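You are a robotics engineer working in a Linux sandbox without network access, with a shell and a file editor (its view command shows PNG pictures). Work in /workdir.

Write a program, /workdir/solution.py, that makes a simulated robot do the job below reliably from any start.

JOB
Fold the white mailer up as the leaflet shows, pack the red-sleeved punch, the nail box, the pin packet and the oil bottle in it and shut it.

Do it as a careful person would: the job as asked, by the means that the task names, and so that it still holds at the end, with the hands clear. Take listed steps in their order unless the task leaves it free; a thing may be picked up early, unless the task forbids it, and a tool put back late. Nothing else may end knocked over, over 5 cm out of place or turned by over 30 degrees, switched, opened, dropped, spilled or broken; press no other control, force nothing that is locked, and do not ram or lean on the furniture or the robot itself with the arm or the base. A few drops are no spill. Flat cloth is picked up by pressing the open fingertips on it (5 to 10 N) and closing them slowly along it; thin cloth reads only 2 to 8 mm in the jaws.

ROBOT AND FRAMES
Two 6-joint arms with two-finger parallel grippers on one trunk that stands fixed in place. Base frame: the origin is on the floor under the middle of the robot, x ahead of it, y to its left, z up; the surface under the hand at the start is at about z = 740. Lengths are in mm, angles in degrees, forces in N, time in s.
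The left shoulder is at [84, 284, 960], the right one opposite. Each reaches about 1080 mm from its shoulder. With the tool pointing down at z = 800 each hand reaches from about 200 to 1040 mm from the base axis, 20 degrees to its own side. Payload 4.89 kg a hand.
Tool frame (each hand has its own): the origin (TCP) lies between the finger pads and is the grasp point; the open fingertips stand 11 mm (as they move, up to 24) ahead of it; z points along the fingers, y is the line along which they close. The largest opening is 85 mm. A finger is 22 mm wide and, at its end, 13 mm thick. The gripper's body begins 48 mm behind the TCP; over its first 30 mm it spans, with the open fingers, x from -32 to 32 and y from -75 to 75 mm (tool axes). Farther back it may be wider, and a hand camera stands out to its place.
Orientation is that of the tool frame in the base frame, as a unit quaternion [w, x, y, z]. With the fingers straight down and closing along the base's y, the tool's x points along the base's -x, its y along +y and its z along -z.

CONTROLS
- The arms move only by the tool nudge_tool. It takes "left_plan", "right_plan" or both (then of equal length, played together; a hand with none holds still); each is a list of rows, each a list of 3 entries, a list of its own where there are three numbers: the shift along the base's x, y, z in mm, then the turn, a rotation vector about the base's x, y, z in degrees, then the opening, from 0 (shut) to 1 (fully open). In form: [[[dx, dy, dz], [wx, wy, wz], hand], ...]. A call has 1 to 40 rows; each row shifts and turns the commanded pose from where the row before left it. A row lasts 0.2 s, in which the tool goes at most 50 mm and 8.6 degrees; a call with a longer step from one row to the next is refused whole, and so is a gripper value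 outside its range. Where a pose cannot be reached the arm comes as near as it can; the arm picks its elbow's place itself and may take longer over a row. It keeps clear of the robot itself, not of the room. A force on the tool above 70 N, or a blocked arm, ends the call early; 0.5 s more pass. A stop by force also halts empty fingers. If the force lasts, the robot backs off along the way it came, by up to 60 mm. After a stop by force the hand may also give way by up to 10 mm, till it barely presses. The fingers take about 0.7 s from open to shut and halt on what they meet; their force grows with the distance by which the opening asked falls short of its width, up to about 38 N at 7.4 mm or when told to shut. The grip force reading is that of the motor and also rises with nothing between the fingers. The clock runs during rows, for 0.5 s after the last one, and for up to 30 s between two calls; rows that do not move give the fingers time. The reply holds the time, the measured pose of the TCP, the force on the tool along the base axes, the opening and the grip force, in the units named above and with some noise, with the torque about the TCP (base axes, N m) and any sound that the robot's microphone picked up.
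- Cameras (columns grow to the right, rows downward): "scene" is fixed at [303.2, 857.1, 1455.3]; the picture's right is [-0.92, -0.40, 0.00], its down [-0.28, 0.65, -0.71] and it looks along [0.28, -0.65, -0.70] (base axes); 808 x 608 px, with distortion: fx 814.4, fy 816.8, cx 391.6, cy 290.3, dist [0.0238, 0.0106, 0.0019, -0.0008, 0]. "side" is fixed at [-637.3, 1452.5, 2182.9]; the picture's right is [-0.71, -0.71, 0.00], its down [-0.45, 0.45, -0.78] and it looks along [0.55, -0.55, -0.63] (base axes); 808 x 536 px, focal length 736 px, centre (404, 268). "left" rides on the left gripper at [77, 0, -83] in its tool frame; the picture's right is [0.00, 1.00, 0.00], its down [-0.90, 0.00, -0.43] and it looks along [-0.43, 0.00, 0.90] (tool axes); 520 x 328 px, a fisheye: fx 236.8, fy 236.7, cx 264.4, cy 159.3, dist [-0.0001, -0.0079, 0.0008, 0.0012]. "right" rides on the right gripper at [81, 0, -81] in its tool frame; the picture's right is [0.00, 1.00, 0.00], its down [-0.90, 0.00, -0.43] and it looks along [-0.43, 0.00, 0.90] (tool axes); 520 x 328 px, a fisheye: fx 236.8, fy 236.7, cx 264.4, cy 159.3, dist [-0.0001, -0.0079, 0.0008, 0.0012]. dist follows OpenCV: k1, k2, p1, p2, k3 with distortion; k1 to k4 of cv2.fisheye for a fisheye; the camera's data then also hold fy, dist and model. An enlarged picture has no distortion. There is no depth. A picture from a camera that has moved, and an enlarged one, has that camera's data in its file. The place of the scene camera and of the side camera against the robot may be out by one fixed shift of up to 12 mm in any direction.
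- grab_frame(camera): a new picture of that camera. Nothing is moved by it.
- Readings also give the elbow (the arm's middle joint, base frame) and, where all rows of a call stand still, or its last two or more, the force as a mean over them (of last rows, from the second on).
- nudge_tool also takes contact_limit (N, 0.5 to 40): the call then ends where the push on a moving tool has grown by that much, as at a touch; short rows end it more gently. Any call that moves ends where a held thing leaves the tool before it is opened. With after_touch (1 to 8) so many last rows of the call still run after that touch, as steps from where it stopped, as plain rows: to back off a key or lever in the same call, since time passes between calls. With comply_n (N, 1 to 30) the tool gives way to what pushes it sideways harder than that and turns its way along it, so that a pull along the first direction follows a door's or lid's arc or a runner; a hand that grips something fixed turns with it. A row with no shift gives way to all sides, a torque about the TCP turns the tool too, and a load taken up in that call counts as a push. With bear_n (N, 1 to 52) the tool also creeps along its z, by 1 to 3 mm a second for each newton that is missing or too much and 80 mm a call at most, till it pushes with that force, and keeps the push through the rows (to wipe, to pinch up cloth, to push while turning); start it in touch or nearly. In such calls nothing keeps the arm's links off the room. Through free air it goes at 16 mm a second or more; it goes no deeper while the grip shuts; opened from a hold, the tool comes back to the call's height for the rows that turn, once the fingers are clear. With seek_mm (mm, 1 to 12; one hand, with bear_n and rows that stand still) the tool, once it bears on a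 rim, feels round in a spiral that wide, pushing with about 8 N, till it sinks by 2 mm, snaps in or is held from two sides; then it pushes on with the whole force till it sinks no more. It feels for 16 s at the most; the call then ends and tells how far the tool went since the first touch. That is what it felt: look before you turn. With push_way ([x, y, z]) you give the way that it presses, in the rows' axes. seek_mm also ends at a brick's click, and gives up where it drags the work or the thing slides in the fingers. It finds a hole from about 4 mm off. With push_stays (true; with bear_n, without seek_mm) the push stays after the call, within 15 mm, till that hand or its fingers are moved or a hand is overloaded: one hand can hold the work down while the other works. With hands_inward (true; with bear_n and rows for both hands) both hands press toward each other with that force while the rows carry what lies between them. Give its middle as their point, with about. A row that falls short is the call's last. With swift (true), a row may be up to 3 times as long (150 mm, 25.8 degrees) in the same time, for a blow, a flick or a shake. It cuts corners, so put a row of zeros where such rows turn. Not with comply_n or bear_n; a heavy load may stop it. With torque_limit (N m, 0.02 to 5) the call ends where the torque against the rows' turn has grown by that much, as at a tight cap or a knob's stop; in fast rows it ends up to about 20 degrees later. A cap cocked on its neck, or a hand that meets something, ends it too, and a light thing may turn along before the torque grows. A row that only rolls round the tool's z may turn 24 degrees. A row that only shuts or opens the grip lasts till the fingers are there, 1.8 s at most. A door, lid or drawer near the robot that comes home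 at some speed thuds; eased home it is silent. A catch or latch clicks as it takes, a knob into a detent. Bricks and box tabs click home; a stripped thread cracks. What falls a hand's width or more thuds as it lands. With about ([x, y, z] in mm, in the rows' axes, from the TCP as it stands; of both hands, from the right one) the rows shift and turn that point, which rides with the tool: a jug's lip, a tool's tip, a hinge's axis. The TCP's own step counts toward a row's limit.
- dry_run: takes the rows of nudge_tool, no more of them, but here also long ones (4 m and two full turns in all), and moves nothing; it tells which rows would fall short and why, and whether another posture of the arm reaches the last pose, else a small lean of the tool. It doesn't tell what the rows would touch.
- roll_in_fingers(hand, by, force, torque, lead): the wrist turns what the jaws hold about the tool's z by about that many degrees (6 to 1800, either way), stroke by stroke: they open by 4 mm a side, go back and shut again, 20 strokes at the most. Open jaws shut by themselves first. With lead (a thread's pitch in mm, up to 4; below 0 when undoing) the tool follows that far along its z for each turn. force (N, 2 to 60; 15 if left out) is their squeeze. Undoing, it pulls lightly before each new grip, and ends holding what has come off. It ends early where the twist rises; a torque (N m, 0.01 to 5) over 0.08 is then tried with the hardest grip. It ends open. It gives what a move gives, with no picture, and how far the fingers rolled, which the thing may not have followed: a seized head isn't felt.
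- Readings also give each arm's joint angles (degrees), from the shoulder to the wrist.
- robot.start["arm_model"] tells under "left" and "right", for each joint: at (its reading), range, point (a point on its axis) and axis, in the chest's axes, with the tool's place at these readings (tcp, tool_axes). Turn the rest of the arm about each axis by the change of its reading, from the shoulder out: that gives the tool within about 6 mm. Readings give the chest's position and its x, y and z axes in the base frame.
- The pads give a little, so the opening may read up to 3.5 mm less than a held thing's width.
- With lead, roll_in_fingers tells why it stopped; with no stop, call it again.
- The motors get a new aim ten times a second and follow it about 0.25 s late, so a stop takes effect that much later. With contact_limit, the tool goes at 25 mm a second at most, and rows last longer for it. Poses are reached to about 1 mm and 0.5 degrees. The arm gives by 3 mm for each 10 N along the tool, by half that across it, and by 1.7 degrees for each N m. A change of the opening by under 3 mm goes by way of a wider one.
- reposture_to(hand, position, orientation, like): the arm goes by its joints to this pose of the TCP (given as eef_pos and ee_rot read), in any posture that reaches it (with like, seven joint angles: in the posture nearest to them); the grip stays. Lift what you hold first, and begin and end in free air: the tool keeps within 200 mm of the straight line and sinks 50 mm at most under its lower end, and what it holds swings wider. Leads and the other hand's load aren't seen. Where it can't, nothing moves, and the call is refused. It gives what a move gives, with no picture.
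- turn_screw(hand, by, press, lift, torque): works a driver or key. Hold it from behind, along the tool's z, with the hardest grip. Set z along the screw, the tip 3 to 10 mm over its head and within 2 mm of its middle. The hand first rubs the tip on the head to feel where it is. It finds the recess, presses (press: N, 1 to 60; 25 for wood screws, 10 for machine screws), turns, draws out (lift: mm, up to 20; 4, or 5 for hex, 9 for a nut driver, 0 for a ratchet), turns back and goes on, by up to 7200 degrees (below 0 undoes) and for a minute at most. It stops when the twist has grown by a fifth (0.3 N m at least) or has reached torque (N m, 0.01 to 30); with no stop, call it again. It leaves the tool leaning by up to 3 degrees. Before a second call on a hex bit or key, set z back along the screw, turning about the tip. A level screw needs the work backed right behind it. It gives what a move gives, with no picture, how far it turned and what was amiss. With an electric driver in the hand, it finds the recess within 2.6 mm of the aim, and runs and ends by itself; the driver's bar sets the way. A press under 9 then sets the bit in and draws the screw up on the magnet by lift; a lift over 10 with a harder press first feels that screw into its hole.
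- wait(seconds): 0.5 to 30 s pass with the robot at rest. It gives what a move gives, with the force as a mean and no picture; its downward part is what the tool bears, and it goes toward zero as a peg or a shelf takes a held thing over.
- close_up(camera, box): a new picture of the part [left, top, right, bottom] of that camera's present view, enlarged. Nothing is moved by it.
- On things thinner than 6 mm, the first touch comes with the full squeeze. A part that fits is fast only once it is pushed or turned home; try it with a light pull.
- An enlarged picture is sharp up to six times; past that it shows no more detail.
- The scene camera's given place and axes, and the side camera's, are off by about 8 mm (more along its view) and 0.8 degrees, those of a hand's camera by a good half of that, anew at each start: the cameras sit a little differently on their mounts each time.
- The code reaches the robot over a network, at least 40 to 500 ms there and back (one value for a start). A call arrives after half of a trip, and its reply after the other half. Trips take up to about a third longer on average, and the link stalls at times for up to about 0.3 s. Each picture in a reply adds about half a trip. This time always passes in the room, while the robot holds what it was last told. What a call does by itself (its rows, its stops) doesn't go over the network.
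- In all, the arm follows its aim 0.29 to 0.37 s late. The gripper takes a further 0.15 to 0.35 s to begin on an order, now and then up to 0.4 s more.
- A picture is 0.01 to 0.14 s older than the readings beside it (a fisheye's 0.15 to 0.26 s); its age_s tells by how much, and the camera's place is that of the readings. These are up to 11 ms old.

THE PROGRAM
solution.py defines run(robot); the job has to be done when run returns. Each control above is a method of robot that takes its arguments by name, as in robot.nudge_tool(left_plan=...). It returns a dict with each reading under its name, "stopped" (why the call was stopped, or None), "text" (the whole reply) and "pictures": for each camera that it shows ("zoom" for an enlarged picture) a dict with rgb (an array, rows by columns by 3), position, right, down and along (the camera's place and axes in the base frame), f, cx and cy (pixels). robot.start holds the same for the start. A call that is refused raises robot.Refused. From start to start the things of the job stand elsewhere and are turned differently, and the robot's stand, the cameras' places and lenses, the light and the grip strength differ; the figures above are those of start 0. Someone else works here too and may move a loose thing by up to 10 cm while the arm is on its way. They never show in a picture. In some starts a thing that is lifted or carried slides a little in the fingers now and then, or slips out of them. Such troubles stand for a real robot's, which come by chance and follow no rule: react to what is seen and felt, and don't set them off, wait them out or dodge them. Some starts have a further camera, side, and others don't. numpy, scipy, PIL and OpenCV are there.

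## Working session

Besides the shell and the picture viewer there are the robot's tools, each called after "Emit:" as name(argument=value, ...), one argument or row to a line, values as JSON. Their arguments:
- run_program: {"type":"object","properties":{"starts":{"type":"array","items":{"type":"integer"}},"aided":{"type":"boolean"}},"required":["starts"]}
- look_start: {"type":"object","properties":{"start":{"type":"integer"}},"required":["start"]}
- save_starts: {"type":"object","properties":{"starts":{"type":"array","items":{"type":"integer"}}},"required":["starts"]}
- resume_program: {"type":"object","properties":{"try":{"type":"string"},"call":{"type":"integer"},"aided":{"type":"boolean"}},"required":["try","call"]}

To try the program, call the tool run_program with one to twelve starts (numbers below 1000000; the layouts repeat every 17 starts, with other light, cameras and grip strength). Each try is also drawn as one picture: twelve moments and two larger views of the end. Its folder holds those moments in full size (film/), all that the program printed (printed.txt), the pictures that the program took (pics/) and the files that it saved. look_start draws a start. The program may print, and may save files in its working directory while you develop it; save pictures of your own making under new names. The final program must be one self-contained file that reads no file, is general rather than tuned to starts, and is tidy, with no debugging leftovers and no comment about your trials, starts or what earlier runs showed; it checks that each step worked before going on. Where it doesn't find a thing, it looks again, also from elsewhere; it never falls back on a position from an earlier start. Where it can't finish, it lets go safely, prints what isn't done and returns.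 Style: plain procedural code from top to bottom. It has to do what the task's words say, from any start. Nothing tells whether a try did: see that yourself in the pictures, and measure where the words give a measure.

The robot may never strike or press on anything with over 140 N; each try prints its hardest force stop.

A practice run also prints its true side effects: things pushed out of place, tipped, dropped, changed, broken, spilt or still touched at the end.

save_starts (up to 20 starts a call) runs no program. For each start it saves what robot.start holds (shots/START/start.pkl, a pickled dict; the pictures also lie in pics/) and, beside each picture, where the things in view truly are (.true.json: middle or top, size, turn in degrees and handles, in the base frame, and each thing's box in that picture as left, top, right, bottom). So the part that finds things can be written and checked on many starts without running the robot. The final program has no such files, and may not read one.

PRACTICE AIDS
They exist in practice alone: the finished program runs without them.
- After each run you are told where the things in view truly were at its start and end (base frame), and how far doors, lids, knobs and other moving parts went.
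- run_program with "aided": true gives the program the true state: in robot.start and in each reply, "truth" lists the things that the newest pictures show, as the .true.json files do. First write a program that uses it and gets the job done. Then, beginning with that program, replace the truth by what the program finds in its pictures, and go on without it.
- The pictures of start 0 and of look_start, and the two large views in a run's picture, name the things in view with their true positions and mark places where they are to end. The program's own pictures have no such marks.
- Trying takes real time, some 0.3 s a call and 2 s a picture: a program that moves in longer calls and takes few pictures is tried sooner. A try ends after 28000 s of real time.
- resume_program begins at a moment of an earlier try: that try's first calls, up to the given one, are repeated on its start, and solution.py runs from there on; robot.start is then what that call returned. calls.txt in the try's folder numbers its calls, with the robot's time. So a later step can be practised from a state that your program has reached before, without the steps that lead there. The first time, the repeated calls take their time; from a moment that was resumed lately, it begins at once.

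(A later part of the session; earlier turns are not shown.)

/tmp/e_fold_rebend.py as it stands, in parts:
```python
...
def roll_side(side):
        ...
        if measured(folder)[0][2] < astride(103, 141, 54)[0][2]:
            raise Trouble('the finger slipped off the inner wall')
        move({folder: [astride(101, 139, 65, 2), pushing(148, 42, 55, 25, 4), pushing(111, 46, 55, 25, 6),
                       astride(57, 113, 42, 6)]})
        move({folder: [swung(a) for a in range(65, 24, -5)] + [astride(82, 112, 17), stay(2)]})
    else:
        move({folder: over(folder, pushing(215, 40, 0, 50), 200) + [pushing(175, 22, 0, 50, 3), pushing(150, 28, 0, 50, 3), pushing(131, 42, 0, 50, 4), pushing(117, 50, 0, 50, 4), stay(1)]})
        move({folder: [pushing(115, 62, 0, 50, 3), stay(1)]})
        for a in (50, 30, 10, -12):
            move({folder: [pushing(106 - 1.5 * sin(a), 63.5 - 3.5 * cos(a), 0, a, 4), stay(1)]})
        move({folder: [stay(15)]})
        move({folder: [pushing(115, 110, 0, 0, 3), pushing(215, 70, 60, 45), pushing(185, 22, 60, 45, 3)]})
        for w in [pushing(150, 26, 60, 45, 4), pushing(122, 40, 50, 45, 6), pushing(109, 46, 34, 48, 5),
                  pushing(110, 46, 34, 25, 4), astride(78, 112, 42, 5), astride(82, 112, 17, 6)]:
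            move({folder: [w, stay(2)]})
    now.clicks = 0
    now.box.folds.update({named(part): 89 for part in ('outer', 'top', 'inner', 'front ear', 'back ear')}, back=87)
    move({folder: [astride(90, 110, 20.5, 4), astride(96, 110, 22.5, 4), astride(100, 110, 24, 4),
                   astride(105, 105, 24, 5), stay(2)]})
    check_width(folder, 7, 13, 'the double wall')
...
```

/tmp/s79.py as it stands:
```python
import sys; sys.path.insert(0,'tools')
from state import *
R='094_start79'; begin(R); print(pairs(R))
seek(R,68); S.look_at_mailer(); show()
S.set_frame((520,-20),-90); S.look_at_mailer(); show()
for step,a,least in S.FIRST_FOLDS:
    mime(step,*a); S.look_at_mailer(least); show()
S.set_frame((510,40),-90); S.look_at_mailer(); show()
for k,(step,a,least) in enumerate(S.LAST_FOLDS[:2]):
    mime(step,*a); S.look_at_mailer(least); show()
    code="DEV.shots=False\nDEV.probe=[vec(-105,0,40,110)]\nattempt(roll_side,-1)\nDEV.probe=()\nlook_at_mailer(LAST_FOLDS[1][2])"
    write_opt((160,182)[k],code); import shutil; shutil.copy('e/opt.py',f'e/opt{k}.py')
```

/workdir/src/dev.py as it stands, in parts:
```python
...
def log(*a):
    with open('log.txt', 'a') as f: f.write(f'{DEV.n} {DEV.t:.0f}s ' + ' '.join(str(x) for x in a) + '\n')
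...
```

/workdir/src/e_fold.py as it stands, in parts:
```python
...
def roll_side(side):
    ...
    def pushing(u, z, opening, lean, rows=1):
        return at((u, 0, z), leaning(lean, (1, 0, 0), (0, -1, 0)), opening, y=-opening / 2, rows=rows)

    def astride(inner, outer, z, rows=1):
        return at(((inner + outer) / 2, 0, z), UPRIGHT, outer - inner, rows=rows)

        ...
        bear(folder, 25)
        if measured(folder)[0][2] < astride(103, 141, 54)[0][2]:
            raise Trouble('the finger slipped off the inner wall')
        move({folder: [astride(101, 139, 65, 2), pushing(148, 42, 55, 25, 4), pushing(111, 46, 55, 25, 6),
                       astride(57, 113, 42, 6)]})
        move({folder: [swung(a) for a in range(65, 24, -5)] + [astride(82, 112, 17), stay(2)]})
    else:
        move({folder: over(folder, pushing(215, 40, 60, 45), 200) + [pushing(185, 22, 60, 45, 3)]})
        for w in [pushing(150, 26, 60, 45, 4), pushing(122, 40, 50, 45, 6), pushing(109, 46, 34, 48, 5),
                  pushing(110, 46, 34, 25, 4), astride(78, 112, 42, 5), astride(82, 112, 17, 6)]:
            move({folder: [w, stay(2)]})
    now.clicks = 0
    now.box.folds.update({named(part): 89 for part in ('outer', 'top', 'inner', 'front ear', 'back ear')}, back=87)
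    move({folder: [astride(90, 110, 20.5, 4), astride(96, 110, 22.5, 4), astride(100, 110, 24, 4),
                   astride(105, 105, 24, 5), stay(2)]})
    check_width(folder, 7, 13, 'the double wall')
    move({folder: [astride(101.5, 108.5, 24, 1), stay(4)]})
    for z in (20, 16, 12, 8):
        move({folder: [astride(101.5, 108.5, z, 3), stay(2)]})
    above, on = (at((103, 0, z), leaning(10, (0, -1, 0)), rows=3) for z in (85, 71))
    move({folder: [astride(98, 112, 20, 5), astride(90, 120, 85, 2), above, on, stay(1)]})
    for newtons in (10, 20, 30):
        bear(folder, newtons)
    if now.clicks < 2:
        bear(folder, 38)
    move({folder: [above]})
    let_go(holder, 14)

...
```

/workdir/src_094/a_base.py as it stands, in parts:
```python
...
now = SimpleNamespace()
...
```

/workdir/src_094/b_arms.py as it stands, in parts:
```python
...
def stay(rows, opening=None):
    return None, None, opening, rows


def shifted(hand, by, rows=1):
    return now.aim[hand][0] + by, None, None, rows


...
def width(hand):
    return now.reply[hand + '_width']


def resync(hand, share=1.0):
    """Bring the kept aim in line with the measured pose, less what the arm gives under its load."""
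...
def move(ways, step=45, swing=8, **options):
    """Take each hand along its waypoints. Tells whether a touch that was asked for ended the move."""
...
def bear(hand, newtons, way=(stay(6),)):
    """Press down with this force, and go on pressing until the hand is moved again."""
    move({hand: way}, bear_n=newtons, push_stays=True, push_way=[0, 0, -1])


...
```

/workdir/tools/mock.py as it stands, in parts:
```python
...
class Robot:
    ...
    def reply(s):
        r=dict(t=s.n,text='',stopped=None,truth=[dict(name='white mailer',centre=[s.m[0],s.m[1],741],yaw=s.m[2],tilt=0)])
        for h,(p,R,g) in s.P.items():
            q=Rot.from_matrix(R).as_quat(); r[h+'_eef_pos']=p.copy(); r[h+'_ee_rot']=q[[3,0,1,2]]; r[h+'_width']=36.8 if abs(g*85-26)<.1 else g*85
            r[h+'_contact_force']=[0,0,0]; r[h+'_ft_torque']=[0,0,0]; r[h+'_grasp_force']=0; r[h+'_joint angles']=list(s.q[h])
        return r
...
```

Emit:
resume_program(
  try="101_start79",
  call=214,
  aided=true,
)

```text
start 79: the program ran to its end; ended at 721 s after 29 calls; force stops 0; side effects: none; picture: runs/107_start79/film.png
truly, at the start (base frame, mm): white mailer middle [475.0, -44.0, 741.0], turned -97.0 degrees; red-sleeved punch middle [605.0, -391.0, 762.0], turned -13.0 degrees; white mailer inside top [479.0, -44.0, 743.0], turned -97.0 degrees; nail box middle [427.0, 222.0, 751.0], turned -10.0 degrees; pin packet middle [646.0, 170.0, 749.0], turned -161.0 degrees; oil bottle middle [475.0, 308.0, 749.0], turned 102.0 degrees; white mailer right back ear middle [546.0, -185.0, 741.0], turned to 0.0 degrees (shut 90.0, open 0.0); white mailer right outer wall middle [458.0, -182.0, 741.0], turned to -0.0 degrees (shut 90.0, open 0.0); white mailer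 right wall top middle [454.0, -215.0, 741.0], turned to 0.0 degrees (shut 90.0, open 0.0); white mailer right inner wall middle [450.0, -248.0, 741.0], turned to 0.0 degrees (shut 90.0, open 0.0); white mailer right lid wing middle [637.0, -184.0, 741.0], turned to 0.0 degrees (shut 90.0, open 0.0); white mailer back wall middle [564.0, -55.0, 741.0], turned to -0.0 degrees (shut 90.0, open 0.0); leaflet middle [830.0, 364.0, 873.0], turned -89.0 degrees; white mailer right front ear middle [371.0, -163.0, 742.0], turned to -0.0 degrees (shut 90.0, open 0.0); white mailer lid middle [651.0, -65.0, 741.0], turned to -0.0 degrees (shut 90.0, open 0.0); white mailer left inner wall middle [500.0, 161.0, 741.0], turned to 0.0 degrees (shut 90.0, open 0.0)
truly, at the end (base frame, mm): white mailer middle [521.0, 41.0, 741.0], turned -96.0 degrees; red-sleeved punch middle [605.0, -391.0, 762.0], turned -13.0 degrees; white mailer inside top [525.0, 41.0, 743.0], turned -96.0 degrees; nail box middle [610.0, 298.0, 751.0], turned 90.0 degrees; pin packet middle [686.0, 375.0, 749.0], turned -180.0 degrees; oil bottle middle [439.0, 334.0, 749.0], turned -120.0 degrees; white mailer right lid wing middle [585.0, -85.0, 860.0], turned to -0.7 degrees (shut 90.0, open 0.0); white mailer left lid wing middle [607.0, 153.0, 860.0], turned to -0.1 degrees (shut 90.0, open 0.0); white mailer right inner wall middle [504.0, -140.0, 806.0], turned to 1.1 degrees (shut 90.0, open 0.0); white mailer tuck flap middle [608.0, 33.0, 942.0], turned to 0.9 degrees (shut 90.0, open 0.0); white mailer left inner wall middle [534.0, 172.0, 808.0], turned to 71.1 degrees (shut 90.0, open 0.0); white mailer right wall top middle [506.0, -115.0, 784.0], turned to 1.1 degrees (shut 90.0, open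 0.0); white mailer left wall top middle [536.0, 195.0, 786.0], turned to 28.2 degrees (shut 90.0, open 0.0); white mailer left front ear middle [496.0, 150.0, 773.0], turned to 88.6 degrees (shut 90.0, open 0.0); white mailer right front ear middle [476.0, -62.0, 773.0], turned to 85.2 degrees (shut 90.0, open 0.0); white mailer lid middle [596.0, 34.0, 859.0], turned to -1.4 degrees (shut 90.0, open 0.0)
truly, parts that move: white mailer right back ear turns from 90 (shut) to 0 (open) degrees: 0 at the start, 0 to 0 on the way, 0 at the end; white mailer right outer wall turns from 90 (shut) to 0 (open) degrees: -0 at the start, -0 to -0 on the way, -0 at the end; white mailer right wall top turns from 90 (shut) to 0 (open) degrees: 0 at the start, 0 to 0 on the way, 0 at the end; white mailer right inner wall turns from 90 (shut) to 0 (open) degrees: 0 at the start, 0 to 0 on the way, 0 at the end; white mailer right lid wing turns from 90 (shut) to 0 (open) degrees: 0 at the start, 0 to 0 on the way, 0 at the end; white mailer back wall turns from 90 (shut) to 0 (open) degrees: -0 at the start, -0 to -0 on the way, -0 at the end; white mailer right front ear turns from 90 (shut) to 0 (open) degrees: -0 at the start, -0 to -0 on the way, -0 at the end; white mailer lid turns from 90 (shut) to 0 (open) degrees: -0 at the start, -0 to -0 on the way, -0 at the end
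```

```bash
cd /workdir && ./tr 107 227 260 220 | sed -E 's/<attempt[^ ]* / /; s/rfe.*//'; cat runs/107*/log.txt
```

```text
227 roll_side:1031 |L -97,1,18 w30.5 F0,0,0 |r 106,31,31 w2.8 F-1,-1,8 M1,0,2 y-94 t0 lfe89 lbe89 lo88 lt54 li103 
228 roll_side:1034 |L -103,-1,22 w9.3 F-1,0,0 |r 106,32,32 w2.8 F2,-1,8 M1,1,2 y-94 t0 lfe90 lbe90 lo90 lt60 li119 
229 roll_side:1037 |L -103,-1,22 w9.3 F-1,-1,-0 |r 106,32,32 w2.8 F1,0,9 M1,1,2 y-94 t0 lfe90 lbe90 lo90 lt60 li119 
230 roll_side:1039 |L -104,-1,22 w9.3 F1,-2,3 |r 106,32,32 w2.8 F0,-1,7 M1,2,2 y-95 t0 lfe90 lbe90 lo90 lt60 li119 
231 roll_side:1039 |L -104,-1,21 w9.3 F1,-6,14 |r 106,32,31 w3.3 F3,0,9 M1,2,1 y-95 t0 lfe90 lbe90 lo90 lt61 li119 
232 roll_side:1039 |L -104,-1,21 w9.3 F-3,-8,25 |r 106,32,31 w3.3 F3,1,8 M0,2,1 y-95 t0 lfe90 lbe90 lo90 lt61 li118 
233 roll_side:1039 |L -106,0,20 w9.3 F0,-5,27 |r 106,32,31 w3.3 F2,1,8 M0,2,1 y-95 t0 lfe90 lbe90 lo90 lt64 li116 
234 roll_side:1041 |L -102,-1,73 w0.0 F0,1,0 |r 104,30,31 w3.0 F-1,-1,8 M-1,4,2 y-96 t0 lfe88 lbe81 lt35 li83 
235 bear:270<roll_side:1043 |L -101,0,65 w0.0 F0,-1,9 |r 104,30,31 w3.0 F0,-1,8 M-1,4,1 y-96 t0 lfe88 lbe80 lo37 lt37 li86 
236 bear:270<roll_side:1043 |L -102,-1,64 w0.0 F1,-4,18 |r 104,30,31 w3.0 F0,-1,8 M-1,4,1 y-96 t0 lfe88 lbe81 lo36 lt37 li87 
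237 bear:270<roll_side:1043 |L -102,0,63 w0.0 F0,-4,30 |r 106,29,29 w3.0 F0,-1,10 M-1,4,1 y-96 t0 lfe88 lbe83 lo37 lt37 li87 
238 bear:270<roll_side:1045 |L -103,-1,60 w0.0 F1,-7,36 |r 106,29,29 w3.0 F-1,0,9 M-1,4,1 y-96 t0 lfe88 lbe84 lo36 lt37 li88 
239 roll_side:1046 |L -104,-2,80 w0.0 F0,0,1 |r 106,29,29 w3.0 F1,-1,8 M-1,4,2 y-96 t0 lfe89 lt32 li76 
240 let_go:294<roll_side:1047 |l -104,-2,81 w0.0 F0,0,-0 |R 106,28,137 w13.7 F0,0,0 M-1,4,1 y-96 t0 lfe89 lbe81 lo42 lt31 li76 rbe82
243 720s look at 522,41 -95.9 err 0.0,1.2,-0.3 0.1 ba=84/84 lbe=89/81 lo=45/42 lt=15/28 li=85/71 [0.87 0.7]
```

```bash
cd /workdir && python3 - <<'EOF'
s=open('src/e_fold.py').read()
s=s.replace('''    move({folder: [astride(101.5, 108.5, 24, 1), stay(4)]})
    for z in (20, 16, 12, 8):
        move({folder: [astride(101.5, 108.5, z, 3), stay(2)]})
''','''    thick = width(folder)
    for less in (0.6, 1.4):
        move({folder: [astride(98.5, 111.5, 24, 1), stay(3), astride(98.5, 111.5, 40, 3), astride(105 - (thick - less) / 2, 105 + (thick - less) / 2, 40, 1), stay(5)]})
        log(now.reply[folder + '_grasp_force'])
        for z in (30, 20, 8):
            move({folder: [astride(105 - (thick - less) / 2, 105 + (thick - less) / 2, z, 5), stay(2)]})
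''')
open('src/e_fold.py','w').write(s)
EOF
./mk2 src/dev.py e/opt.py
```

```text
1924 solution.py
```

Emit:
resume_program(
  try="101_start79",
  call=214,
  aided=true,
)

```text
start 79: the program ran to its end; ended at 734 s after 33 calls; force stops 0; side effects: none; picture: runs/108_start79/film.png
truly, at the start (base frame, mm): white mailer middle [475.0, -44.0, 741.0], turned -97.0 degrees; red-sleeved punch middle [605.0, -391.0, 762.0], turned -13.0 degrees; white mailer inside top [479.0, -44.0, 743.0], turned -97.0 degrees; nail box middle [427.0, 222.0, 751.0], turned -10.0 degrees; pin packet middle [646.0, 170.0, 749.0], turned -161.0 degrees; oil bottle middle [475.0, 308.0, 749.0], turned 102.0 degrees; white mailer right back ear middle [546.0, -185.0, 741.0], turned to 0.0 degrees (shut 90.0, open 0.0); white mailer right outer wall middle [458.0, -182.0, 741.0], turned to -0.0 degrees (shut 90.0, open 0.0); white mailer right wall top middle [454.0, -215.0, 741.0], turned to 0.0 degrees (shut 90.0, open 0.0); white mailer right inner wall middle [450.0, -248.0, 741.0], turned to 0.0 degrees (shut 90.0, open 0.0); white mailer right lid wing middle [637.0, -184.0, 741.0], turned to 0.0 degrees (shut 90.0, open 0.0); white mailer back wall middle [564.0, -55.0, 741.0], turned to -0.0 degrees (shut 90.0, open 0.0); leaflet middle [830.0, 364.0, 873.0], turned -89.0 degrees; white mailer right front ear middle [371.0, -163.0, 742.0], turned to -0.0 degrees (shut 90.0, open 0.0); white mailer lid middle [651.0, -65.0, 741.0], turned to -0.0 degrees (shut 90.0, open 0.0); white mailer left inner wall middle [500.0, 161.0, 741.0], turned to 0.0 degrees (shut 90.0, open 0.0)
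truly, at the end (base frame, mm): white mailer middle [522.0, 41.0, 741.0], turned -95.0 degrees; red-sleeved punch middle [605.0, -391.0, 762.0], turned -13.0 degrees; white mailer inside top [526.0, 41.0, 743.0], turned -95.0 degrees; nail box middle [610.0, 298.0, 751.0], turned 90.0 degrees; pin packet middle [686.0, 375.0, 749.0], turned -180.0 degrees; oil bottle middle [439.0, 334.0, 749.0], turned -120.0 degrees; white mailer right lid wing middle [586.0, -85.0, 860.0], turned to -1.5 degrees (shut 90.0, open 0.0); white mailer left lid wing middle [608.0, 153.0, 860.0], turned to -0.1 degrees (shut 90.0, open 0.0); white mailer right inner wall middle [505.0, -140.0, 806.0], turned to 1.1 degrees (shut 90.0, open 0.0); white mailer tuck flap middle [608.0, 33.0, 942.0], turned to 0.9 degrees (shut 90.0, open 0.0); white mailer left inner wall middle [535.0, 172.0, 808.0], turned to 71.7 degrees (shut 90.0, open 0.0); white mailer right wall top middle [507.0, -116.0, 784.0], turned to 1.1 degrees (shut 90.0, open 0.0); white mailer left wall top middle [537.0, 194.0, 786.0], turned to 28.2 degrees (shut 90.0, open 0.0); white mailer left front ear middle [497.0, 149.0, 773.0], turned to 88.6 degrees (shut 90.0, open 0.0); white mailer right front ear middle [477.0, -62.0, 773.0], turned to 85.2 degrees (shut 90.0, open 0.0); white mailer lid middle [596.0, 34.0, 859.0], turned to -1.3 degrees (shut 90.0, open 0.0)
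truly, parts that move: white mailer right back ear turns from 90 (shut) to 0 (open) degrees: 0 at the start, 0 to 0 on the way, 0 at the end; white mailer right outer wall turns from 90 (shut) to 0 (open) degrees: -0 at the start, -0 to -0 on the way, -0 at the end; white mailer right wall top turns from 90 (shut) to 0 (open) degrees: 0 at the start, 0 to 0 on the way, 0 at the end; white mailer right inner wall turns from 90 (shut) to 0 (open) degrees: 0 at the start, 0 to 0 on the way, 0 at the end; white mailer right lid wing turns from 90 (shut) to 0 (open) degrees: 0 at the start, 0 to 0 on the way, 0 at the end; white mailer back wall turns from 90 (shut) to 0 (open) degrees: -0 at the start, -0 to -0 on the way, -0 at the end; white mailer right front ear turns from 90 (shut) to 0 (open) degrees: -0 at the start, -0 to -0 on the way, -0 at the end; white mailer lid turns from 90 (shut) to 0 (open) degrees: -0 at the start, -0 to -0 on the way, -0 at the end
```

```bash
cd /workdir && ./tr 108 227 260 220 | sed -E 's/<attempt[^ ]* / /; s/rfe.*//'; cat runs/108*/log.txt
```

```text
227 roll_side:1031 |L -97,0,18 w30.5 F1,1,2 |r 105,32,31 w3.0 F0,-1,9 M1,0,2 y-94 t0 lfe89 lbe89 lo88 lt54 li103 
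228 roll_side:1034 |L -103,0,22 w9.3 F0,0,0 |r 105,32,31 w3.0 F2,0,8 M1,1,2 y-94 t0 lfe90 lbe90 lo90 lt60 li120 
229 roll_side:1039 |L -104,-1,40 w9.3 F-2,-2,-0 |r 105,32,31 w3.3 F1,1,8 M0,3,4 y-95 t1 lfe90 lbe90 lo90 lt60 li120 
230 roll_side:1042 |L -106,-1,35 w9.3 F-3,-5,12 |r 106,32,31 w2.8 F0,-1,8 M0,3,1 y-95 t0 lfe90 lbe90 lo90 lt61 li119 
231 roll_side:1042 |L -105,1,19 w9.2 F-1,-1,0 |r 106,32,31 w2.8 F1,0,9 M0,3,2 y-95 t0 lfe90 lbe90 lo90 lt60 li119 
232 roll_side:1042 |L -105,0,21 w9.2 F1,-1,-1 |r 106,32,31 w2.8 F2,0,8 M0,3,2 y-95 t0 lfe90 lbe90 lo90 lt61 li119 
233 roll_side:1042 |L -104,1,11 w9.2 F-2,-1,5 |r 106,32,31 w2.8 F1,0,8 M0,3,1 y-95 t0 lfe90 lbe90 lo90 lt62 li117 
234 roll_side:1039 |L -106,-1,39 w9.2 F-1,-3,0 |r 106,31,32 w2.8 F2,1,8 M-1,5,5 y-96 t2 lfe90 lbe90 lo90 lt59 li120 
235 roll_side:1042 |L -106,-1,34 w9.2 F-4,-6,9 |r 107,32,29 w2.8 F1,0,7 M0,5,2 y-96 t0 lfe90 lbe90 lo90 lt61 li119 
236 roll_side:1042 |L -106,0,28 w9.2 F-4,-3,21 |r 107,32,29 w2.8 F2,1,7 M0,5,1 y-96 t0 lfe90 lbe90 lo90 lt61 li118 
237 roll_side:1042 |L -106,1,18 w9.2 F-4,0,22 |r 107,32,29 w2.8 F2,1,6 M0,6,1 y-96 t0 lfe90 lbe90 lo90 lt63 li116 
238 roll_side:1044 |L -104,0,71 w0.0 F1,0,1 |r 105,30,31 w2.8 F-1,0,10 M-1,5,2 y-96 t0 lfe88 lbe82 lt35 li84 
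239 bear:270<roll_side:1046 |L -102,-1,64 w0.0 F0,-2,10 |r 105,30,31 w2.8 F-1,1,8 M-1,5,1 y-96 t0 lfe88 lbe82 lo37 lt37 li87 
240 bear:270<roll_side:1046 |L -101,-1,63 w0.0 F0,-2,18 |r 105,30,31 w2.8 F0,0,7 M-1,5,1 y-96 t0 lfe88 lbe82 lo36 lt37 li88 
241 bear:270<roll_side:1046 |L -101,0,62 w0.0 F1,-3,28 |r 105,30,31 w2.8 F0,-1,8 M-1,5,1 y-96 t0 lfe89 lbe83 lo36 lt37 li88 
242 bear:270<roll_side:1048 |L -102,-1,59 w0.0 F1,-6,37 |r 105,30,29 w2.8 F0,-1,8 M-1,5,1 y-96 t0 lfe90 lbe84 lo36 lt37 li88 
243 roll_side:1049 |L -103,-1,81 w0.0 F0,0,-0 |r 105,30,29 w2.8 F1,0,9 M-1,5,2 y-95 t0 lfe89 lt32 li76 
244 let_go:294<roll_side:1050 |l -103,0,81 w0.0 F-1,1,1 |R 107,30,135 w14.0 F0,0,-0 M-1,4,1 y-95 t0 lfe89 lbe81 lo43 lt31 li76 rbe82
229 694s 11.7
231 699s    * roll_side:1042<attempt:319<real_run:1923 row 7 (left hand): the held thing left the tool; the commanded pose i
234 707s 18.5
247 733s look at 522,41 -95.8 err 0.4,0.4,-0.8 -0.8 ba=84/84 lbe=89/81 lo=45/43 lt=16/28 li=84/72 [0.86 0.7]
```

```bash
cd /workdir && cp /tmp/e_fold_rebend.py src/e_fold.py && python3 - <<'EOF'
s=open('src/e_fold.py').read()
a=s.index("        for a in (50, 30, 10, -12):"); b=s.index("        move({folder: [pushing(115, 110, 0, 0, 3)")
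s=s[:a]+'''        for u, z, a in ((109, 63, 50), (110, 63, 30), (112, 63, 10), (112, 63, 0)):
            move({folder: [pushing(u, z, 0, a, 4), stay(1)]})
        bear(folder, 15)
        bear(folder, 30, [stay(15)])
'''+s[b:]
open('src/e_fold.py','w').write(s)
EOF
./mk2 src/dev.py e/opt.py
```

```text
1925 solution.py
```

Emit:
resume_program(
  try="101_start79",
  call=214,
  aided=true,
)

```text
start 79: the program ran to its end; ended at 735 s after 33 calls; force stops 0; side effects: none; picture: runs/109_start79/film.png
truly, at the start (base frame, mm): white mailer middle [475.0, -44.0, 741.0], turned -97.0 degrees; red-sleeved punch middle [605.0, -391.0, 762.0], turned -13.0 degrees; white mailer inside top [479.0, -44.0, 743.0], turned -97.0 degrees; nail box middle [427.0, 222.0, 751.0], turned -10.0 degrees; pin packet middle [646.0, 170.0, 749.0], turned -161.0 degrees; oil bottle middle [475.0, 308.0, 749.0], turned 102.0 degrees; white mailer right back ear middle [546.0, -185.0, 741.0], turned to 0.0 degrees (shut 90.0, open 0.0); white mailer right outer wall middle [458.0, -182.0, 741.0], turned to -0.0 degrees (shut 90.0, open 0.0); white mailer right wall top middle [454.0, -215.0, 741.0], turned to 0.0 degrees (shut 90.0, open 0.0); white mailer right inner wall middle [450.0, -248.0, 741.0], turned to 0.0 degrees (shut 90.0, open 0.0); white mailer right lid wing middle [637.0, -184.0, 741.0], turned to 0.0 degrees (shut 90.0, open 0.0); white mailer back wall middle [564.0, -55.0, 741.0], turned to -0.0 degrees (shut 90.0, open 0.0); leaflet middle [830.0, 364.0, 873.0], turned -89.0 degrees; white mailer right front ear middle [371.0, -163.0, 742.0], turned to -0.0 degrees (shut 90.0, open 0.0); white mailer lid middle [651.0,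 -65.0, 741.0], turned to -0.0 degrees (shut 90.0, open 0.0); white mailer left inner wall middle [500.0, 161.0, 741.0], turned to 0.0 degrees (shut 90.0, open 0.0)
truly, at the end (base frame, mm): white mailer middle [521.0, 41.0, 741.0], turned -95.0 degrees; red-sleeved punch middle [605.0, -391.0, 762.0], turned -13.0 degrees; white mailer inside top [525.0, 40.0, 743.0], turned -95.0 degrees; nail box middle [610.0, 298.0, 751.0], turned 90.0 degrees; pin packet middle [686.0, 375.0, 749.0], turned -180.0 degrees; oil bottle middle [439.0, 334.0, 749.0], turned -120.0 degrees; white mailer right lid wing middle [584.0, -85.0, 860.0], turned to -0.3 degrees (shut 90.0, open 0.0); white mailer right inner wall middle [504.0, -140.0, 806.0], turned to 1.1 degrees (shut 90.0, open 0.0); white mailer left lid wing middle [606.0, 153.0, 860.0], turned to -0.1 degrees (shut 90.0, open 0.0); white mailer tuck flap middle [606.0, 33.0, 943.0], turned to 0.9 degrees (shut 90.0, open 0.0); white mailer left inner wall middle [532.0, 159.0, 807.0], turned to 69.7 degrees (shut 90.0, open 0.0); white mailer left wall top middle [535.0, 187.0, 793.0], turned to 36.9 degrees (shut 90.0, open 0.0); white mailer right wall top middle [506.0, -116.0, 784.0], turned to 1.1 degrees (shut 90.0, open 0.0); white mailer left front ear middle [495.0, 149.0, 773.0], turned to 88.6 degrees (shut 90.0, open 0.0); white mailer right front ear middle [475.0, -63.0, 773.0], turned to 85.2 degrees (shut 90.0, open 0.0); white mailer lid middle [595.0, 34.0, 859.0], turned to -0.9 degrees (shut 90.0, open 0.0)
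truly, parts that move: white mailer right back ear turns from 90 (shut) to 0 (open) degrees: 0 at the start, 0 to 0 on the way, 0 at the end; white mailer right outer wall turns from 90 (shut) to 0 (open) degrees: -0 at the start, -0 to -0 on the way, -0 at the end; white mailer right wall top turns from 90 (shut) to 0 (open) degrees: 0 at the start, 0 to 0 on the way, 0 at the end; white mailer right inner wall turns from 90 (shut) to 0 (open) degrees: 0 at the start, 0 to 0 on the way, 0 at the end; white mailer right lid wing turns from 90 (shut) to 0 (open) degrees: 0 at the start, 0 to 0 on the way, 0 at the end; white mailer back wall turns from 90 (shut) to 0 (open) degrees: -0 at the start, -0 to -0 on the way, -0 at the end; white mailer right front ear turns from 90 (shut) to 0 (open) degrees: -0 at the start, -0 to -0 on the way, -0 at the end; white mailer lid turns from 90 (shut) to 0 (open) degrees: -0 at the start, -0 to -0 on the way, -0 at the end
```

```bash
cd /workdir && ./tr 109 221 260 220 | sed -E 's/<attempt[^ ]* / /; s/rfe.*//'; cat runs/109*/log.txt
```

```text
221 roll_side:1028 |L -117,1,50 w0.1 F-1,0,-1 |r 106,30,32 w3.1 F3,-1,8 M1,0,3 y-94 t1 lfe89 lbe89 lo87 lt19 li69 
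222 roll_side:1029 |L -115,-1,61 w0.1 F0,0,-1 |r 106,30,32 w2.7 F0,0,8 M2,-1,3 y-93 t1 lfe89 lbe89 lo87 lt20 li69 
223 roll_side:1031 |L -107,1,65 w0.1 F-3,0,1 |r 106,30,32 w2.7 F0,-2,9 M2,-1,3 y-93 t1 lfe90 lbe90 lo90 lt28 li69 
224 roll_side:1031 |L -109,0,63 w0.1 F-2,-2,0 |r 106,30,32 w2.7 F1,-1,8 M3,-2,2 y-93 t0 lfe90 lbe90 lo90 lt35 li69 
225 roll_side:1031 |L -112,1,66 w0.1 F-4,-1,3 |r 107,30,32 w2.7 F1,0,8 M3,-1,1 y-93 t0 lfe90 lbe90 lo90 lt42 li69 
226 roll_side:1031 |L -111,0,64 w0.1 F-4,-2,5 |r 107,30,32 w2.7 F0,-1,8 M3,-1,1 y-93 t0 lfe91 lbe91 lo90 lt47 li69 
227 bear:270<roll_side:1032 |L -110,1,63 w0.1 F-2,-5,16 |r 107,30,32 w2.7 F1,1,8 M3,-1,1 y-93 t0 lfe91 lbe91 lo90 lt64 li69 
228 bear:270<roll_side:1033 |L -109,2,61 w0.1 F-2,-6,29 |r 106,30,32 w3.1 F3,0,8 M3,-1,1 y-93 t0 lfe90 lbe90 lo90 lt86 li69 
229 roll_side:1034 |L -165,-2,38 w60.0 F-1,0,-0 |r 106,30,32 w2.7 F1,1,8 M3,-1,2 y-93 t0 lbe82 lo51 lt41 li69 
230 roll_side:1037 |L -129,-1,44 w60.0 F-1,1,1 |r 106,30,32 w2.7 F1,0,8 M3,-1,2 y-93 t0 lfe89 lbe83 lo56 lt43 li70 
231 roll_side:1037 |L -106,0,56 w50.4 F0,0,-1 |r 106,30,32 w2.7 F2,0,8 M3,-2,2 y-93 t0 lfe89 lbe85 lo65 lt41 li70 
232 roll_side:1037 |L -99,-2,57 w33.7 F-1,0,-2 |r 106,30,32 w2.7 F2,1,8 M3,-2,2 y-93 t0 lfe89 lbe88 lo84 lt41 li70 
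233 roll_side:1037 |L -94,0,52 w33.7 F-1,0,-0 |r 106,30,32 w2.7 F2,1,9 M3,-2,2 y-93 t0 lfe89 lbe89 lo86 lt43 li70 
234 roll_side:1037 |L -95,0,42 w33.7 F0,1,0 |r 106,30,32 w2.7 F0,-1,6 M3,-2,2 y-93 t0 lfe89 lbe89 lo86 lt52 li86 
235 roll_side:1037 |L -96,0,16 w30.3 F0,0,-1 |r 106,30,32 w2.7 F0,-1,8 M2,-2,2 y-93 t0 lfe89 lbe89 lo88 lt62 li98 
236 roll_side:1040 |L -105,0,25 w9.1 F2,0,1 |r 106,30,32 w2.7 F0,0,8 M0,2,2 y-95 t0 lfe90 lbe90 lo90 lt67 li113 
237 roll_side:1043 |L -105,0,24 w9.1 F-4,-4,22 |r 106,30,32 w2.7 F-1,0,7 M0,2,1 y-95 t0 lfe90 lbe90 lo90 lt68 li112 
238 roll_side:1045 |L -103,-2,71 w0.0 F0,0,0 |r 106,30,32 w2.7 F-2,-1,7 M0,3,2 y-95 t0 lfe88 lbe82 lo51 lt43 li73 
239 bear:270<roll_side:1047 |L -103,0,66 w0.0 F0,0,10 |r 106,30,32 w2.7 F-2,-1,9 M0,3,1 y-95 t0 lfe88 lbe84 lo52 lt42 li76 
240 bear:270<roll_side:1047 |L -101,-1,66 w0.0 F2,-3,20 |r 105,30,31 w2.7 F0,-1,6 M0,3,1 y-95 t0 lfe89 lbe85 lo52 lt39 li80 
241 bear:270<roll_side:1047 |L -101,-1,65 w0.0 F4,-4,29 |r 105,30,31 w2.7 F0,0,7 M0,3,1 y-95 t0 lfe91 lbe88 lo54 lt37 li82 
242 bear:270<roll_side:1049 |L -101,-1,64 w0.0 F5,-6,36 |r 106,29,30 w2.7 F0,-1,9 M0,3,1 y-95 t0 lfe92 lbe88 lo54 lt35 li85 
243 roll_side:1050 |L -104,-3,81 w0.0 F0,0,1 |r 106,29,30 w2.7 F-1,-2,9 M0,3,2 y-95 t0 lfe89 lt37 li70 
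244 let_go:294<roll_side:1051 |l -104,-3,81 w0.0 F1,0,-1 |R 107,30,138 w13.9 F0,0,1 M-1,3,1 y-95 t0 lfe89 lbe81 lo51 lt37 li70 rbe82
247 734s look at 522,41 -95.9 err -0.5,0.5,-0.2 -0.9 ba=84/84 lbe=89/81 lo=53/51 lt=41/37 li=79/70 [0.86 0.7]
```

```bash
cd /workdir && cp /tmp/e_fold_rebend.py src/e_fold.py && python3 - <<'EOF'
s=open('src/e_fold.py').read()
a=s.index("        for a in (50, 30, 10, -12):"); b=s.index("        move({folder: [pushing(115, 110, 0, 0, 3)")
s=s[:a]+'''        for u, z, a in ((112, 67, 50), (109, 68, 25), (107, 67, 0)):
            move({folder: [pushing(u, z, 0, a, 4), stay(1)]})
        bear(folder, 12)
        bear(folder, 12, [shifted(folder, 6 * side * now.axes[:, 0], 6), stay(2)])
        bear(folder, 30, [stay(15)])
'''+s[b:]
s=s.replace("move({folder: [pushing(115, 110, 0, 0, 3), pushing(215, 70, 60, 45), pushing(185, 22, 60, 45, 3)]})", "move({folder: [pushing(115, 110, 0, 0, 3), pushing(215, 70, 60, 45), stay(2)]})\n        resync(folder)\n        move({folder: [pushing(185, 22, 70, 45, 3)]})")
s=s.replace("pushing(150, 26, 60, 45, 4), pushing(122, 40, 50, 45, 6)", "pushing(150, 26, 70, 45, 4), pushing(122, 40, 55, 45, 6)")
open('src/e_fold.py','w').write(s)
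EOF
./mk2 src/dev.py e/opt.py
```

```text
1928 solution.py
```

Emit:
resume_program(
  try="101_start79",
  call=214,
  aided=true,
)

```text
start 79: the program ran to its end; ended at 738 s after 34 calls; force stops 0; side effects: none; picture: runs/110_start79/film.png
truly, at the start (base frame, mm): white mailer middle [475.0, -44.0, 741.0], turned -97.0 degrees; red-sleeved punch middle [605.0, -391.0, 762.0], turned -13.0 degrees; white mailer inside top [479.0, -44.0, 743.0], turned -97.0 degrees; nail box middle [427.0, 222.0, 751.0], turned -10.0 degrees; pin packet middle [646.0, 170.0, 749.0], turned -161.0 degrees; oil bottle middle [475.0, 308.0, 749.0], turned 102.0 degrees; white mailer right back ear middle [546.0, -185.0, 741.0], turned to 0.0 degrees (shut 90.0, open 0.0); white mailer right outer wall middle [458.0, -182.0, 741.0], turned to -0.0 degrees (shut 90.0, open 0.0); white mailer right wall top middle [454.0, -215.0, 741.0], turned to 0.0 degrees (shut 90.0, open 0.0); white mailer right inner wall middle [450.0, -248.0, 741.0], turned to 0.0 degrees (shut 90.0, open 0.0); white mailer right lid wing middle [637.0, -184.0, 741.0], turned to 0.0 degrees (shut 90.0, open 0.0); white mailer back wall middle [564.0, -55.0, 741.0], turned to -0.0 degrees (shut 90.0, open 0.0); leaflet middle [830.0, 364.0, 873.0], turned -89.0 degrees; white mailer right front ear middle [371.0, -163.0, 742.0], turned to -0.0 degrees (shut 90.0, open 0.0); white mailer lid middle [651.0, -65.0, 741.0], turned to -0.0 degrees (shut 90.0, open 0.0); white mailer left inner wall middle [500.0, 161.0, 741.0], turned to 0.0 degrees (shut 90.0, open 0.0)
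truly, at the end (base frame, mm): white mailer middle [521.0, 41.0, 741.0], turned -95.0 degrees; red-sleeved punch middle [605.0, -391.0, 762.0], turned -13.0 degrees; white mailer inside top [525.0, 41.0, 743.0], turned -95.0 degrees; nail box middle [610.0, 298.0, 751.0], turned 90.0 degrees; pin packet middle [686.0, 375.0, 749.0], turned -180.0 degrees; oil bottle middle [439.0, 334.0, 749.0], turned -120.0 degrees; white mailer right lid wing middle [584.0, -85.0, 860.0], turned to -0.6 degrees (shut 90.0, open 0.0); white mailer left lid wing middle [606.0, 153.0, 860.0], turned to -0.1 degrees (shut 90.0, open 0.0); white mailer right inner wall middle [504.0, -140.0, 806.0], turned to 1.1 degrees (shut 90.0, open 0.0); white mailer tuck flap middle [605.0, 33.0, 943.0], turned to 0.9 degrees (shut 90.0, open 0.0); white mailer left inner wall middle [533.0, 167.0, 807.0], turned to 68.3 degrees (shut 90.0, open 0.0); white mailer right wall top middle [506.0, -116.0, 784.0], turned to 1.1 degrees (shut 90.0, open 0.0); white mailer left wall top middle [535.0, 192.0, 788.0], turned to 35.3 degrees (shut 90.0, open 0.0); white mailer left front ear middle [495.0, 149.0, 773.0], turned to 88.6 degrees (shut 90.0, open 0.0); white mailer right front ear middle [475.0, -62.0, 773.0], turned to 85.2 degrees (shut 90.0, open 0.0); white mailer lid middle [594.0, 34.0, 859.0], turned to -1.2 degrees (shut 90.0, open 0.0)
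truly, parts that move: white mailer right back ear turns from 90 (shut) to 0 (open) degrees: 0 at the start, 0 to 0 on the way, 0 at the end; white mailer right outer wall turns from 90 (shut) to 0 (open) degrees: -0 at the start, -0 to -0 on the way, -0 at the end; white mailer right wall top turns from 90 (shut) to 0 (open) degrees: 0 at the start, 0 to 0 on the way, 0 at the end; white mailer right inner wall turns from 90 (shut) to 0 (open) degrees: 0 at the start, 0 to 0 on the way, 0 at the end; white mailer right lid wing turns from 90 (shut) to 0 (open) degrees: 0 at the start, 0 to 0 on the way, 0 at the end; white mailer back wall turns from 90 (shut) to 0 (open) degrees: -0 at the start, -0 to -0 on the way, -0 at the end; white mailer right front ear turns from 90 (shut) to 0 (open) degrees: -0 at the start, -0 to -0 on the way, -0 at the end; white mailer lid turns from 90 (shut) to 0 (open) degrees: -0 at the start, -0 to -0 on the way, -0 at the end
```

```bash
cd /workdir && ./tr 110 221 260 220 | sed -E 's/<attempt[^ ]* / /; s/rfe.*//'; cat runs/110*/log.txt
```

```text
221 roll_side:1028 |L -116,0,49 w0.2 F-1,0,-0 |r 106,30,32 w2.8 F1,-1,7 M1,-1,3 y-94 t1 lfe89 lbe89 lo87 lt19 li69 
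222 roll_side:1029 |L -114,1,61 w0.2 F-1,0,1 |r 106,31,31 w2.8 F-1,1,6 M1,-2,2 y-93 t0 lfe89 lbe89 lo88 lt20 li69 
223 roll_side:1031 |L -112,1,67 w0.2 F-1,1,-0 |r 106,31,31 w2.8 F-1,0,9 M2,-2,2 y-93 t0 lfe89 lbe89 lo86 lt22 li69 
224 roll_side:1031 |L -109,-1,68 w0.2 F0,1,0 |r 106,31,31 w2.8 F0,-1,8 M2,-3,2 y-93 t0 lfe89 lbe89 lo88 lt23 li69 
225 roll_side:1031 |L -107,0,68 w0.2 F-1,0,4 |r 106,31,31 w2.8 F0,-1,8 M2,-3,1 y-93 t0 lfe89 lbe89 lo88 lt36 li69 
226 bear:270<roll_side:1032 |L -106,1,66 w0.2 F0,1,10 |r 106,31,31 w2.8 F0,-1,8 M2,-3,1 y-93 t0 lfe89 lbe89 lo89 lt59 li69 
227 bear:270<roll_side:1033 |L -112,2,66 w0.2 F2,-2,13 |r 106,31,31 w2.8 F-2,0,8 M2,-3,1 y-93 t0 lfe88 lbe88 lo83 lt65 li60 
228 bear:270<roll_side:1034 |L -113,1,63 w0.2 F-2,-4,30 |r 106,31,31 w2.8 F0,1,7 M2,-3,1 y-93 t0 lfe88 lbe88 lo82 lt81 li32 
229 roll_side:1035 |L -193,-1,89 w60.3 F0,0,1 |r 106,31,31 w2.8 F0,-2,7 M2,-2,2 y-93 t0 lo51 lt36 li59 
230 roll_side:1037 |L -159,1,46 w70.6 F-1,0,-0 |r 106,31,31 w2.8 F0,-1,8 M2,-2,2 y-93 t0 lbe82 lo50 lt36 li59 
231 roll_side:1040 |L -125,1,51 w70.6 F0,0,0 |r 106,31,31 w2.8 F1,-1,9 M2,-2,2 y-93 t0 lfe88 lbe84 lo56 lt37 li66 
232 roll_side:1040 |L -103,2,60 w55.0 F0,0,-0 |r 106,31,31 w2.8 F2,-1,8 M2,-2,2 y-93 t0 lfe88 lbe86 lo68 lt36 li68 
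233 roll_side:1040 |L -99,0,60 w34.4 F-2,0,0 |r 106,31,31 w2.8 F1,-1,9 M2,-3,2 y-93 t1 lfe89 lbe89 lo85 lt36 li68 
234 roll_side:1040 |L -95,-1,55 w34.4 F-1,0,-0 |r 106,30,31 w2.8 F0,0,8 M2,-3,2 y-92 t0 lfe89 lbe89 lo85 lt40 li71 
235 roll_side:1040 |L -95,-1,41 w34.4 F0,1,1 |r 106,30,31 w2.8 F0,-1,8 M2,-3,2 y-92 t0 lfe89 lbe89 lo86 lt52 li86 
236 roll_side:1040 |L -97,0,17 w30.4 F1,0,0 |r 106,30,31 w2.8 F1,-1,8 M2,-2,2 y-93 t0 lfe89 lbe89 lo88 lt59 li101 
237 roll_side:1043 |L -105,0,23 w9.2 F0,0,0 |r 106,30,31 w2.8 F0,-2,9 M0,1,2 y-94 t0 lfe90 lbe90 lo90 lt65 li115 
238 roll_side:1046 |L -105,0,23 w9.2 F-2,-6,20 |r 106,30,31 w2.8 F-1,0,7 M0,1,1 y-94 t0 lfe90 lbe90 lo90 lt65 li115 
239 roll_side:1048 |L -102,1,71 w0.0 F0,0,-0 |r 106,31,32 w3.2 F-3,0,8 M-1,3,2 y-95 t0 lfe88 lbe82 lo48 lt41 li77 
240 bear:270<roll_side:1050 |L -102,1,67 w0.0 F1,-1,10 |r 106,31,32 w3.2 F-2,0,8 M-1,3,1 y-95 t0 lfe88 lbe82 lo47 lt42 li78 
241 bear:270<roll_side:1050 |L -102,1,65 w0.0 F3,-2,19 |r 106,31,32 w2.8 F-2,-1,8 M-1,3,1 y-95 t0 lfe88 lbe84 lo48 lt38 li82 
242 bear:270<roll_side:1050 |L -99,1,66 w0.0 F4,-3,28 |r 105,30,31 w2.8 F0,-1,7 M-1,3,1 y-95 t0 lfe91 lbe87 lo49 lt35 li86 
243 bear:270<roll_side:1052 |L -99,0,65 w0.0 F5,-5,38 |r 105,30,31 w3.2 F-3,-2,7 M-1,3,1 y-95 t0 lfe92 lbe88 lo50 lt33 li88 
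244 roll_side:1053 |L -106,-2,80 w0.0 F1,0,0 |r 105,30,31 w2.7 F-1,-2,9 M-1,3,2 y-95 t0 lfe89 lt35 li72 
245 let_go:294<roll_side:1054 |l -106,-1,80 w0.0 F0,1,-1 |R 105,30,136 w14.2 F0,-1,0 M-1,3,1 y-95 t0 lfe89 lbe81 lo45 lt35 li71 rbe82
248 738s look at 521,41 -95.8 err -0.1,-0.0,-0.3 -0.8 ba=85/84 lbe=89/81 lo=46/45 lt=55/35 li=85/68 [0.87 0.7]
```

```bash
cd /workdir && cp src_094/e_fold.py src/e_fold.py && ./mk2 && cp e/opt0.py /tmp/opt0.bak && python3 /tmp/s79.py 2>&1 | tail -4; cat runs/094_start79/printed.txt; sed -n 158,186p runs/094_start79/calls.txt | tr '\n' ';'; ls runs/094_start79/pics | sed -n '1,400p' | grep png | tr '\n' ' ' | cut -c600-1600
```

```text
1764 solution.py
[536.9 -13.1 740. ] -90.4 {'left outer': 41, 'left top': 5, 'back': 78, 'left front ear': 86, 'left back ear': 80, 'right front ear': 72, 'right back ear': 75, 'front': 88, 'right wing': -2, 'left wing': -2}
[509.   37.1 740. ] -90.6 {'left outer': 41, 'left top': 5, 'back': 78, 'left front ear': 86, 'left back ear': 81, 'right front ear': 72, 'right back ear': 75, 'front': 88, 'right wing': -2, 'left wing': -2}
[508.1  37.4 740. ] -90.7 {'right outer': 42, 'right top': 3, 'back': 77, 'left outer': 41, 'left top': 5, 'left front ear': 86, 'left back ear': 81, 'right front ear': 86, 'right back ear': 81, 'front': 88, 'right wing': -2, 'left wing': -2}
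[512.9  39.3 740. ] -92.4 {'left outer': 52, 'left top': 65, 'left inner': 84, 'back': 84, 'right outer': 40, 'right top': 3, 'left front ear': 89, 'left back ear': 89, 'right front ear': 86, 'right back ear': 81, 'front': 88, 'right wing': -2}
shift_thing: the left hand met something in its way
roll_side: the left hand missed the double wall
Stopped because not folded far enough: left outer. Not done: folding the mailer, packing the punch, packing the nail box, packing the pin packet, packing the oil bottle, shutting the lid.
158 538.7 s nudge_tool;159 539.1 s grab_frame;160 539.5 s grab_frame;161 543.8 s nudge_tool;162 547.1 s nudge_tool;163 549.8 s nudge_tool;164 551.7 s nudge_tool;165 553.8 s nudge_tool;166 558.4 s nudge_tool;167 564.2 s nudge_tool;168 566.3 s nudge_tool;169 571.5 s nudge_tool;170 575.5 s nudge_tool;171 581.5 s nudge_tool;172 583.2 s nudge_tool;173 587.3 s nudge_tool;174 589.5 s nudge_tool;175 591.7 s nudge_tool;176 593.8 s nudge_tool;177 596.0 s nudge_tool;178 597.5 s nudge_tool;179 600.1 s nudge_tool;180 603.5 s nudge_tool;181 603.7 s grab_frame;182 604.2 s grab_frame;183 610.4 s nudge_tool;184 613.7 s nudge_tool;185 616.4 s nudge_tool;186 618.3 s nudge_tool;t.png 317_left.png 318_right.png 340_left.png 341_right.png 357_left.png 358_right.png 380_left.png 381_right.png 
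```

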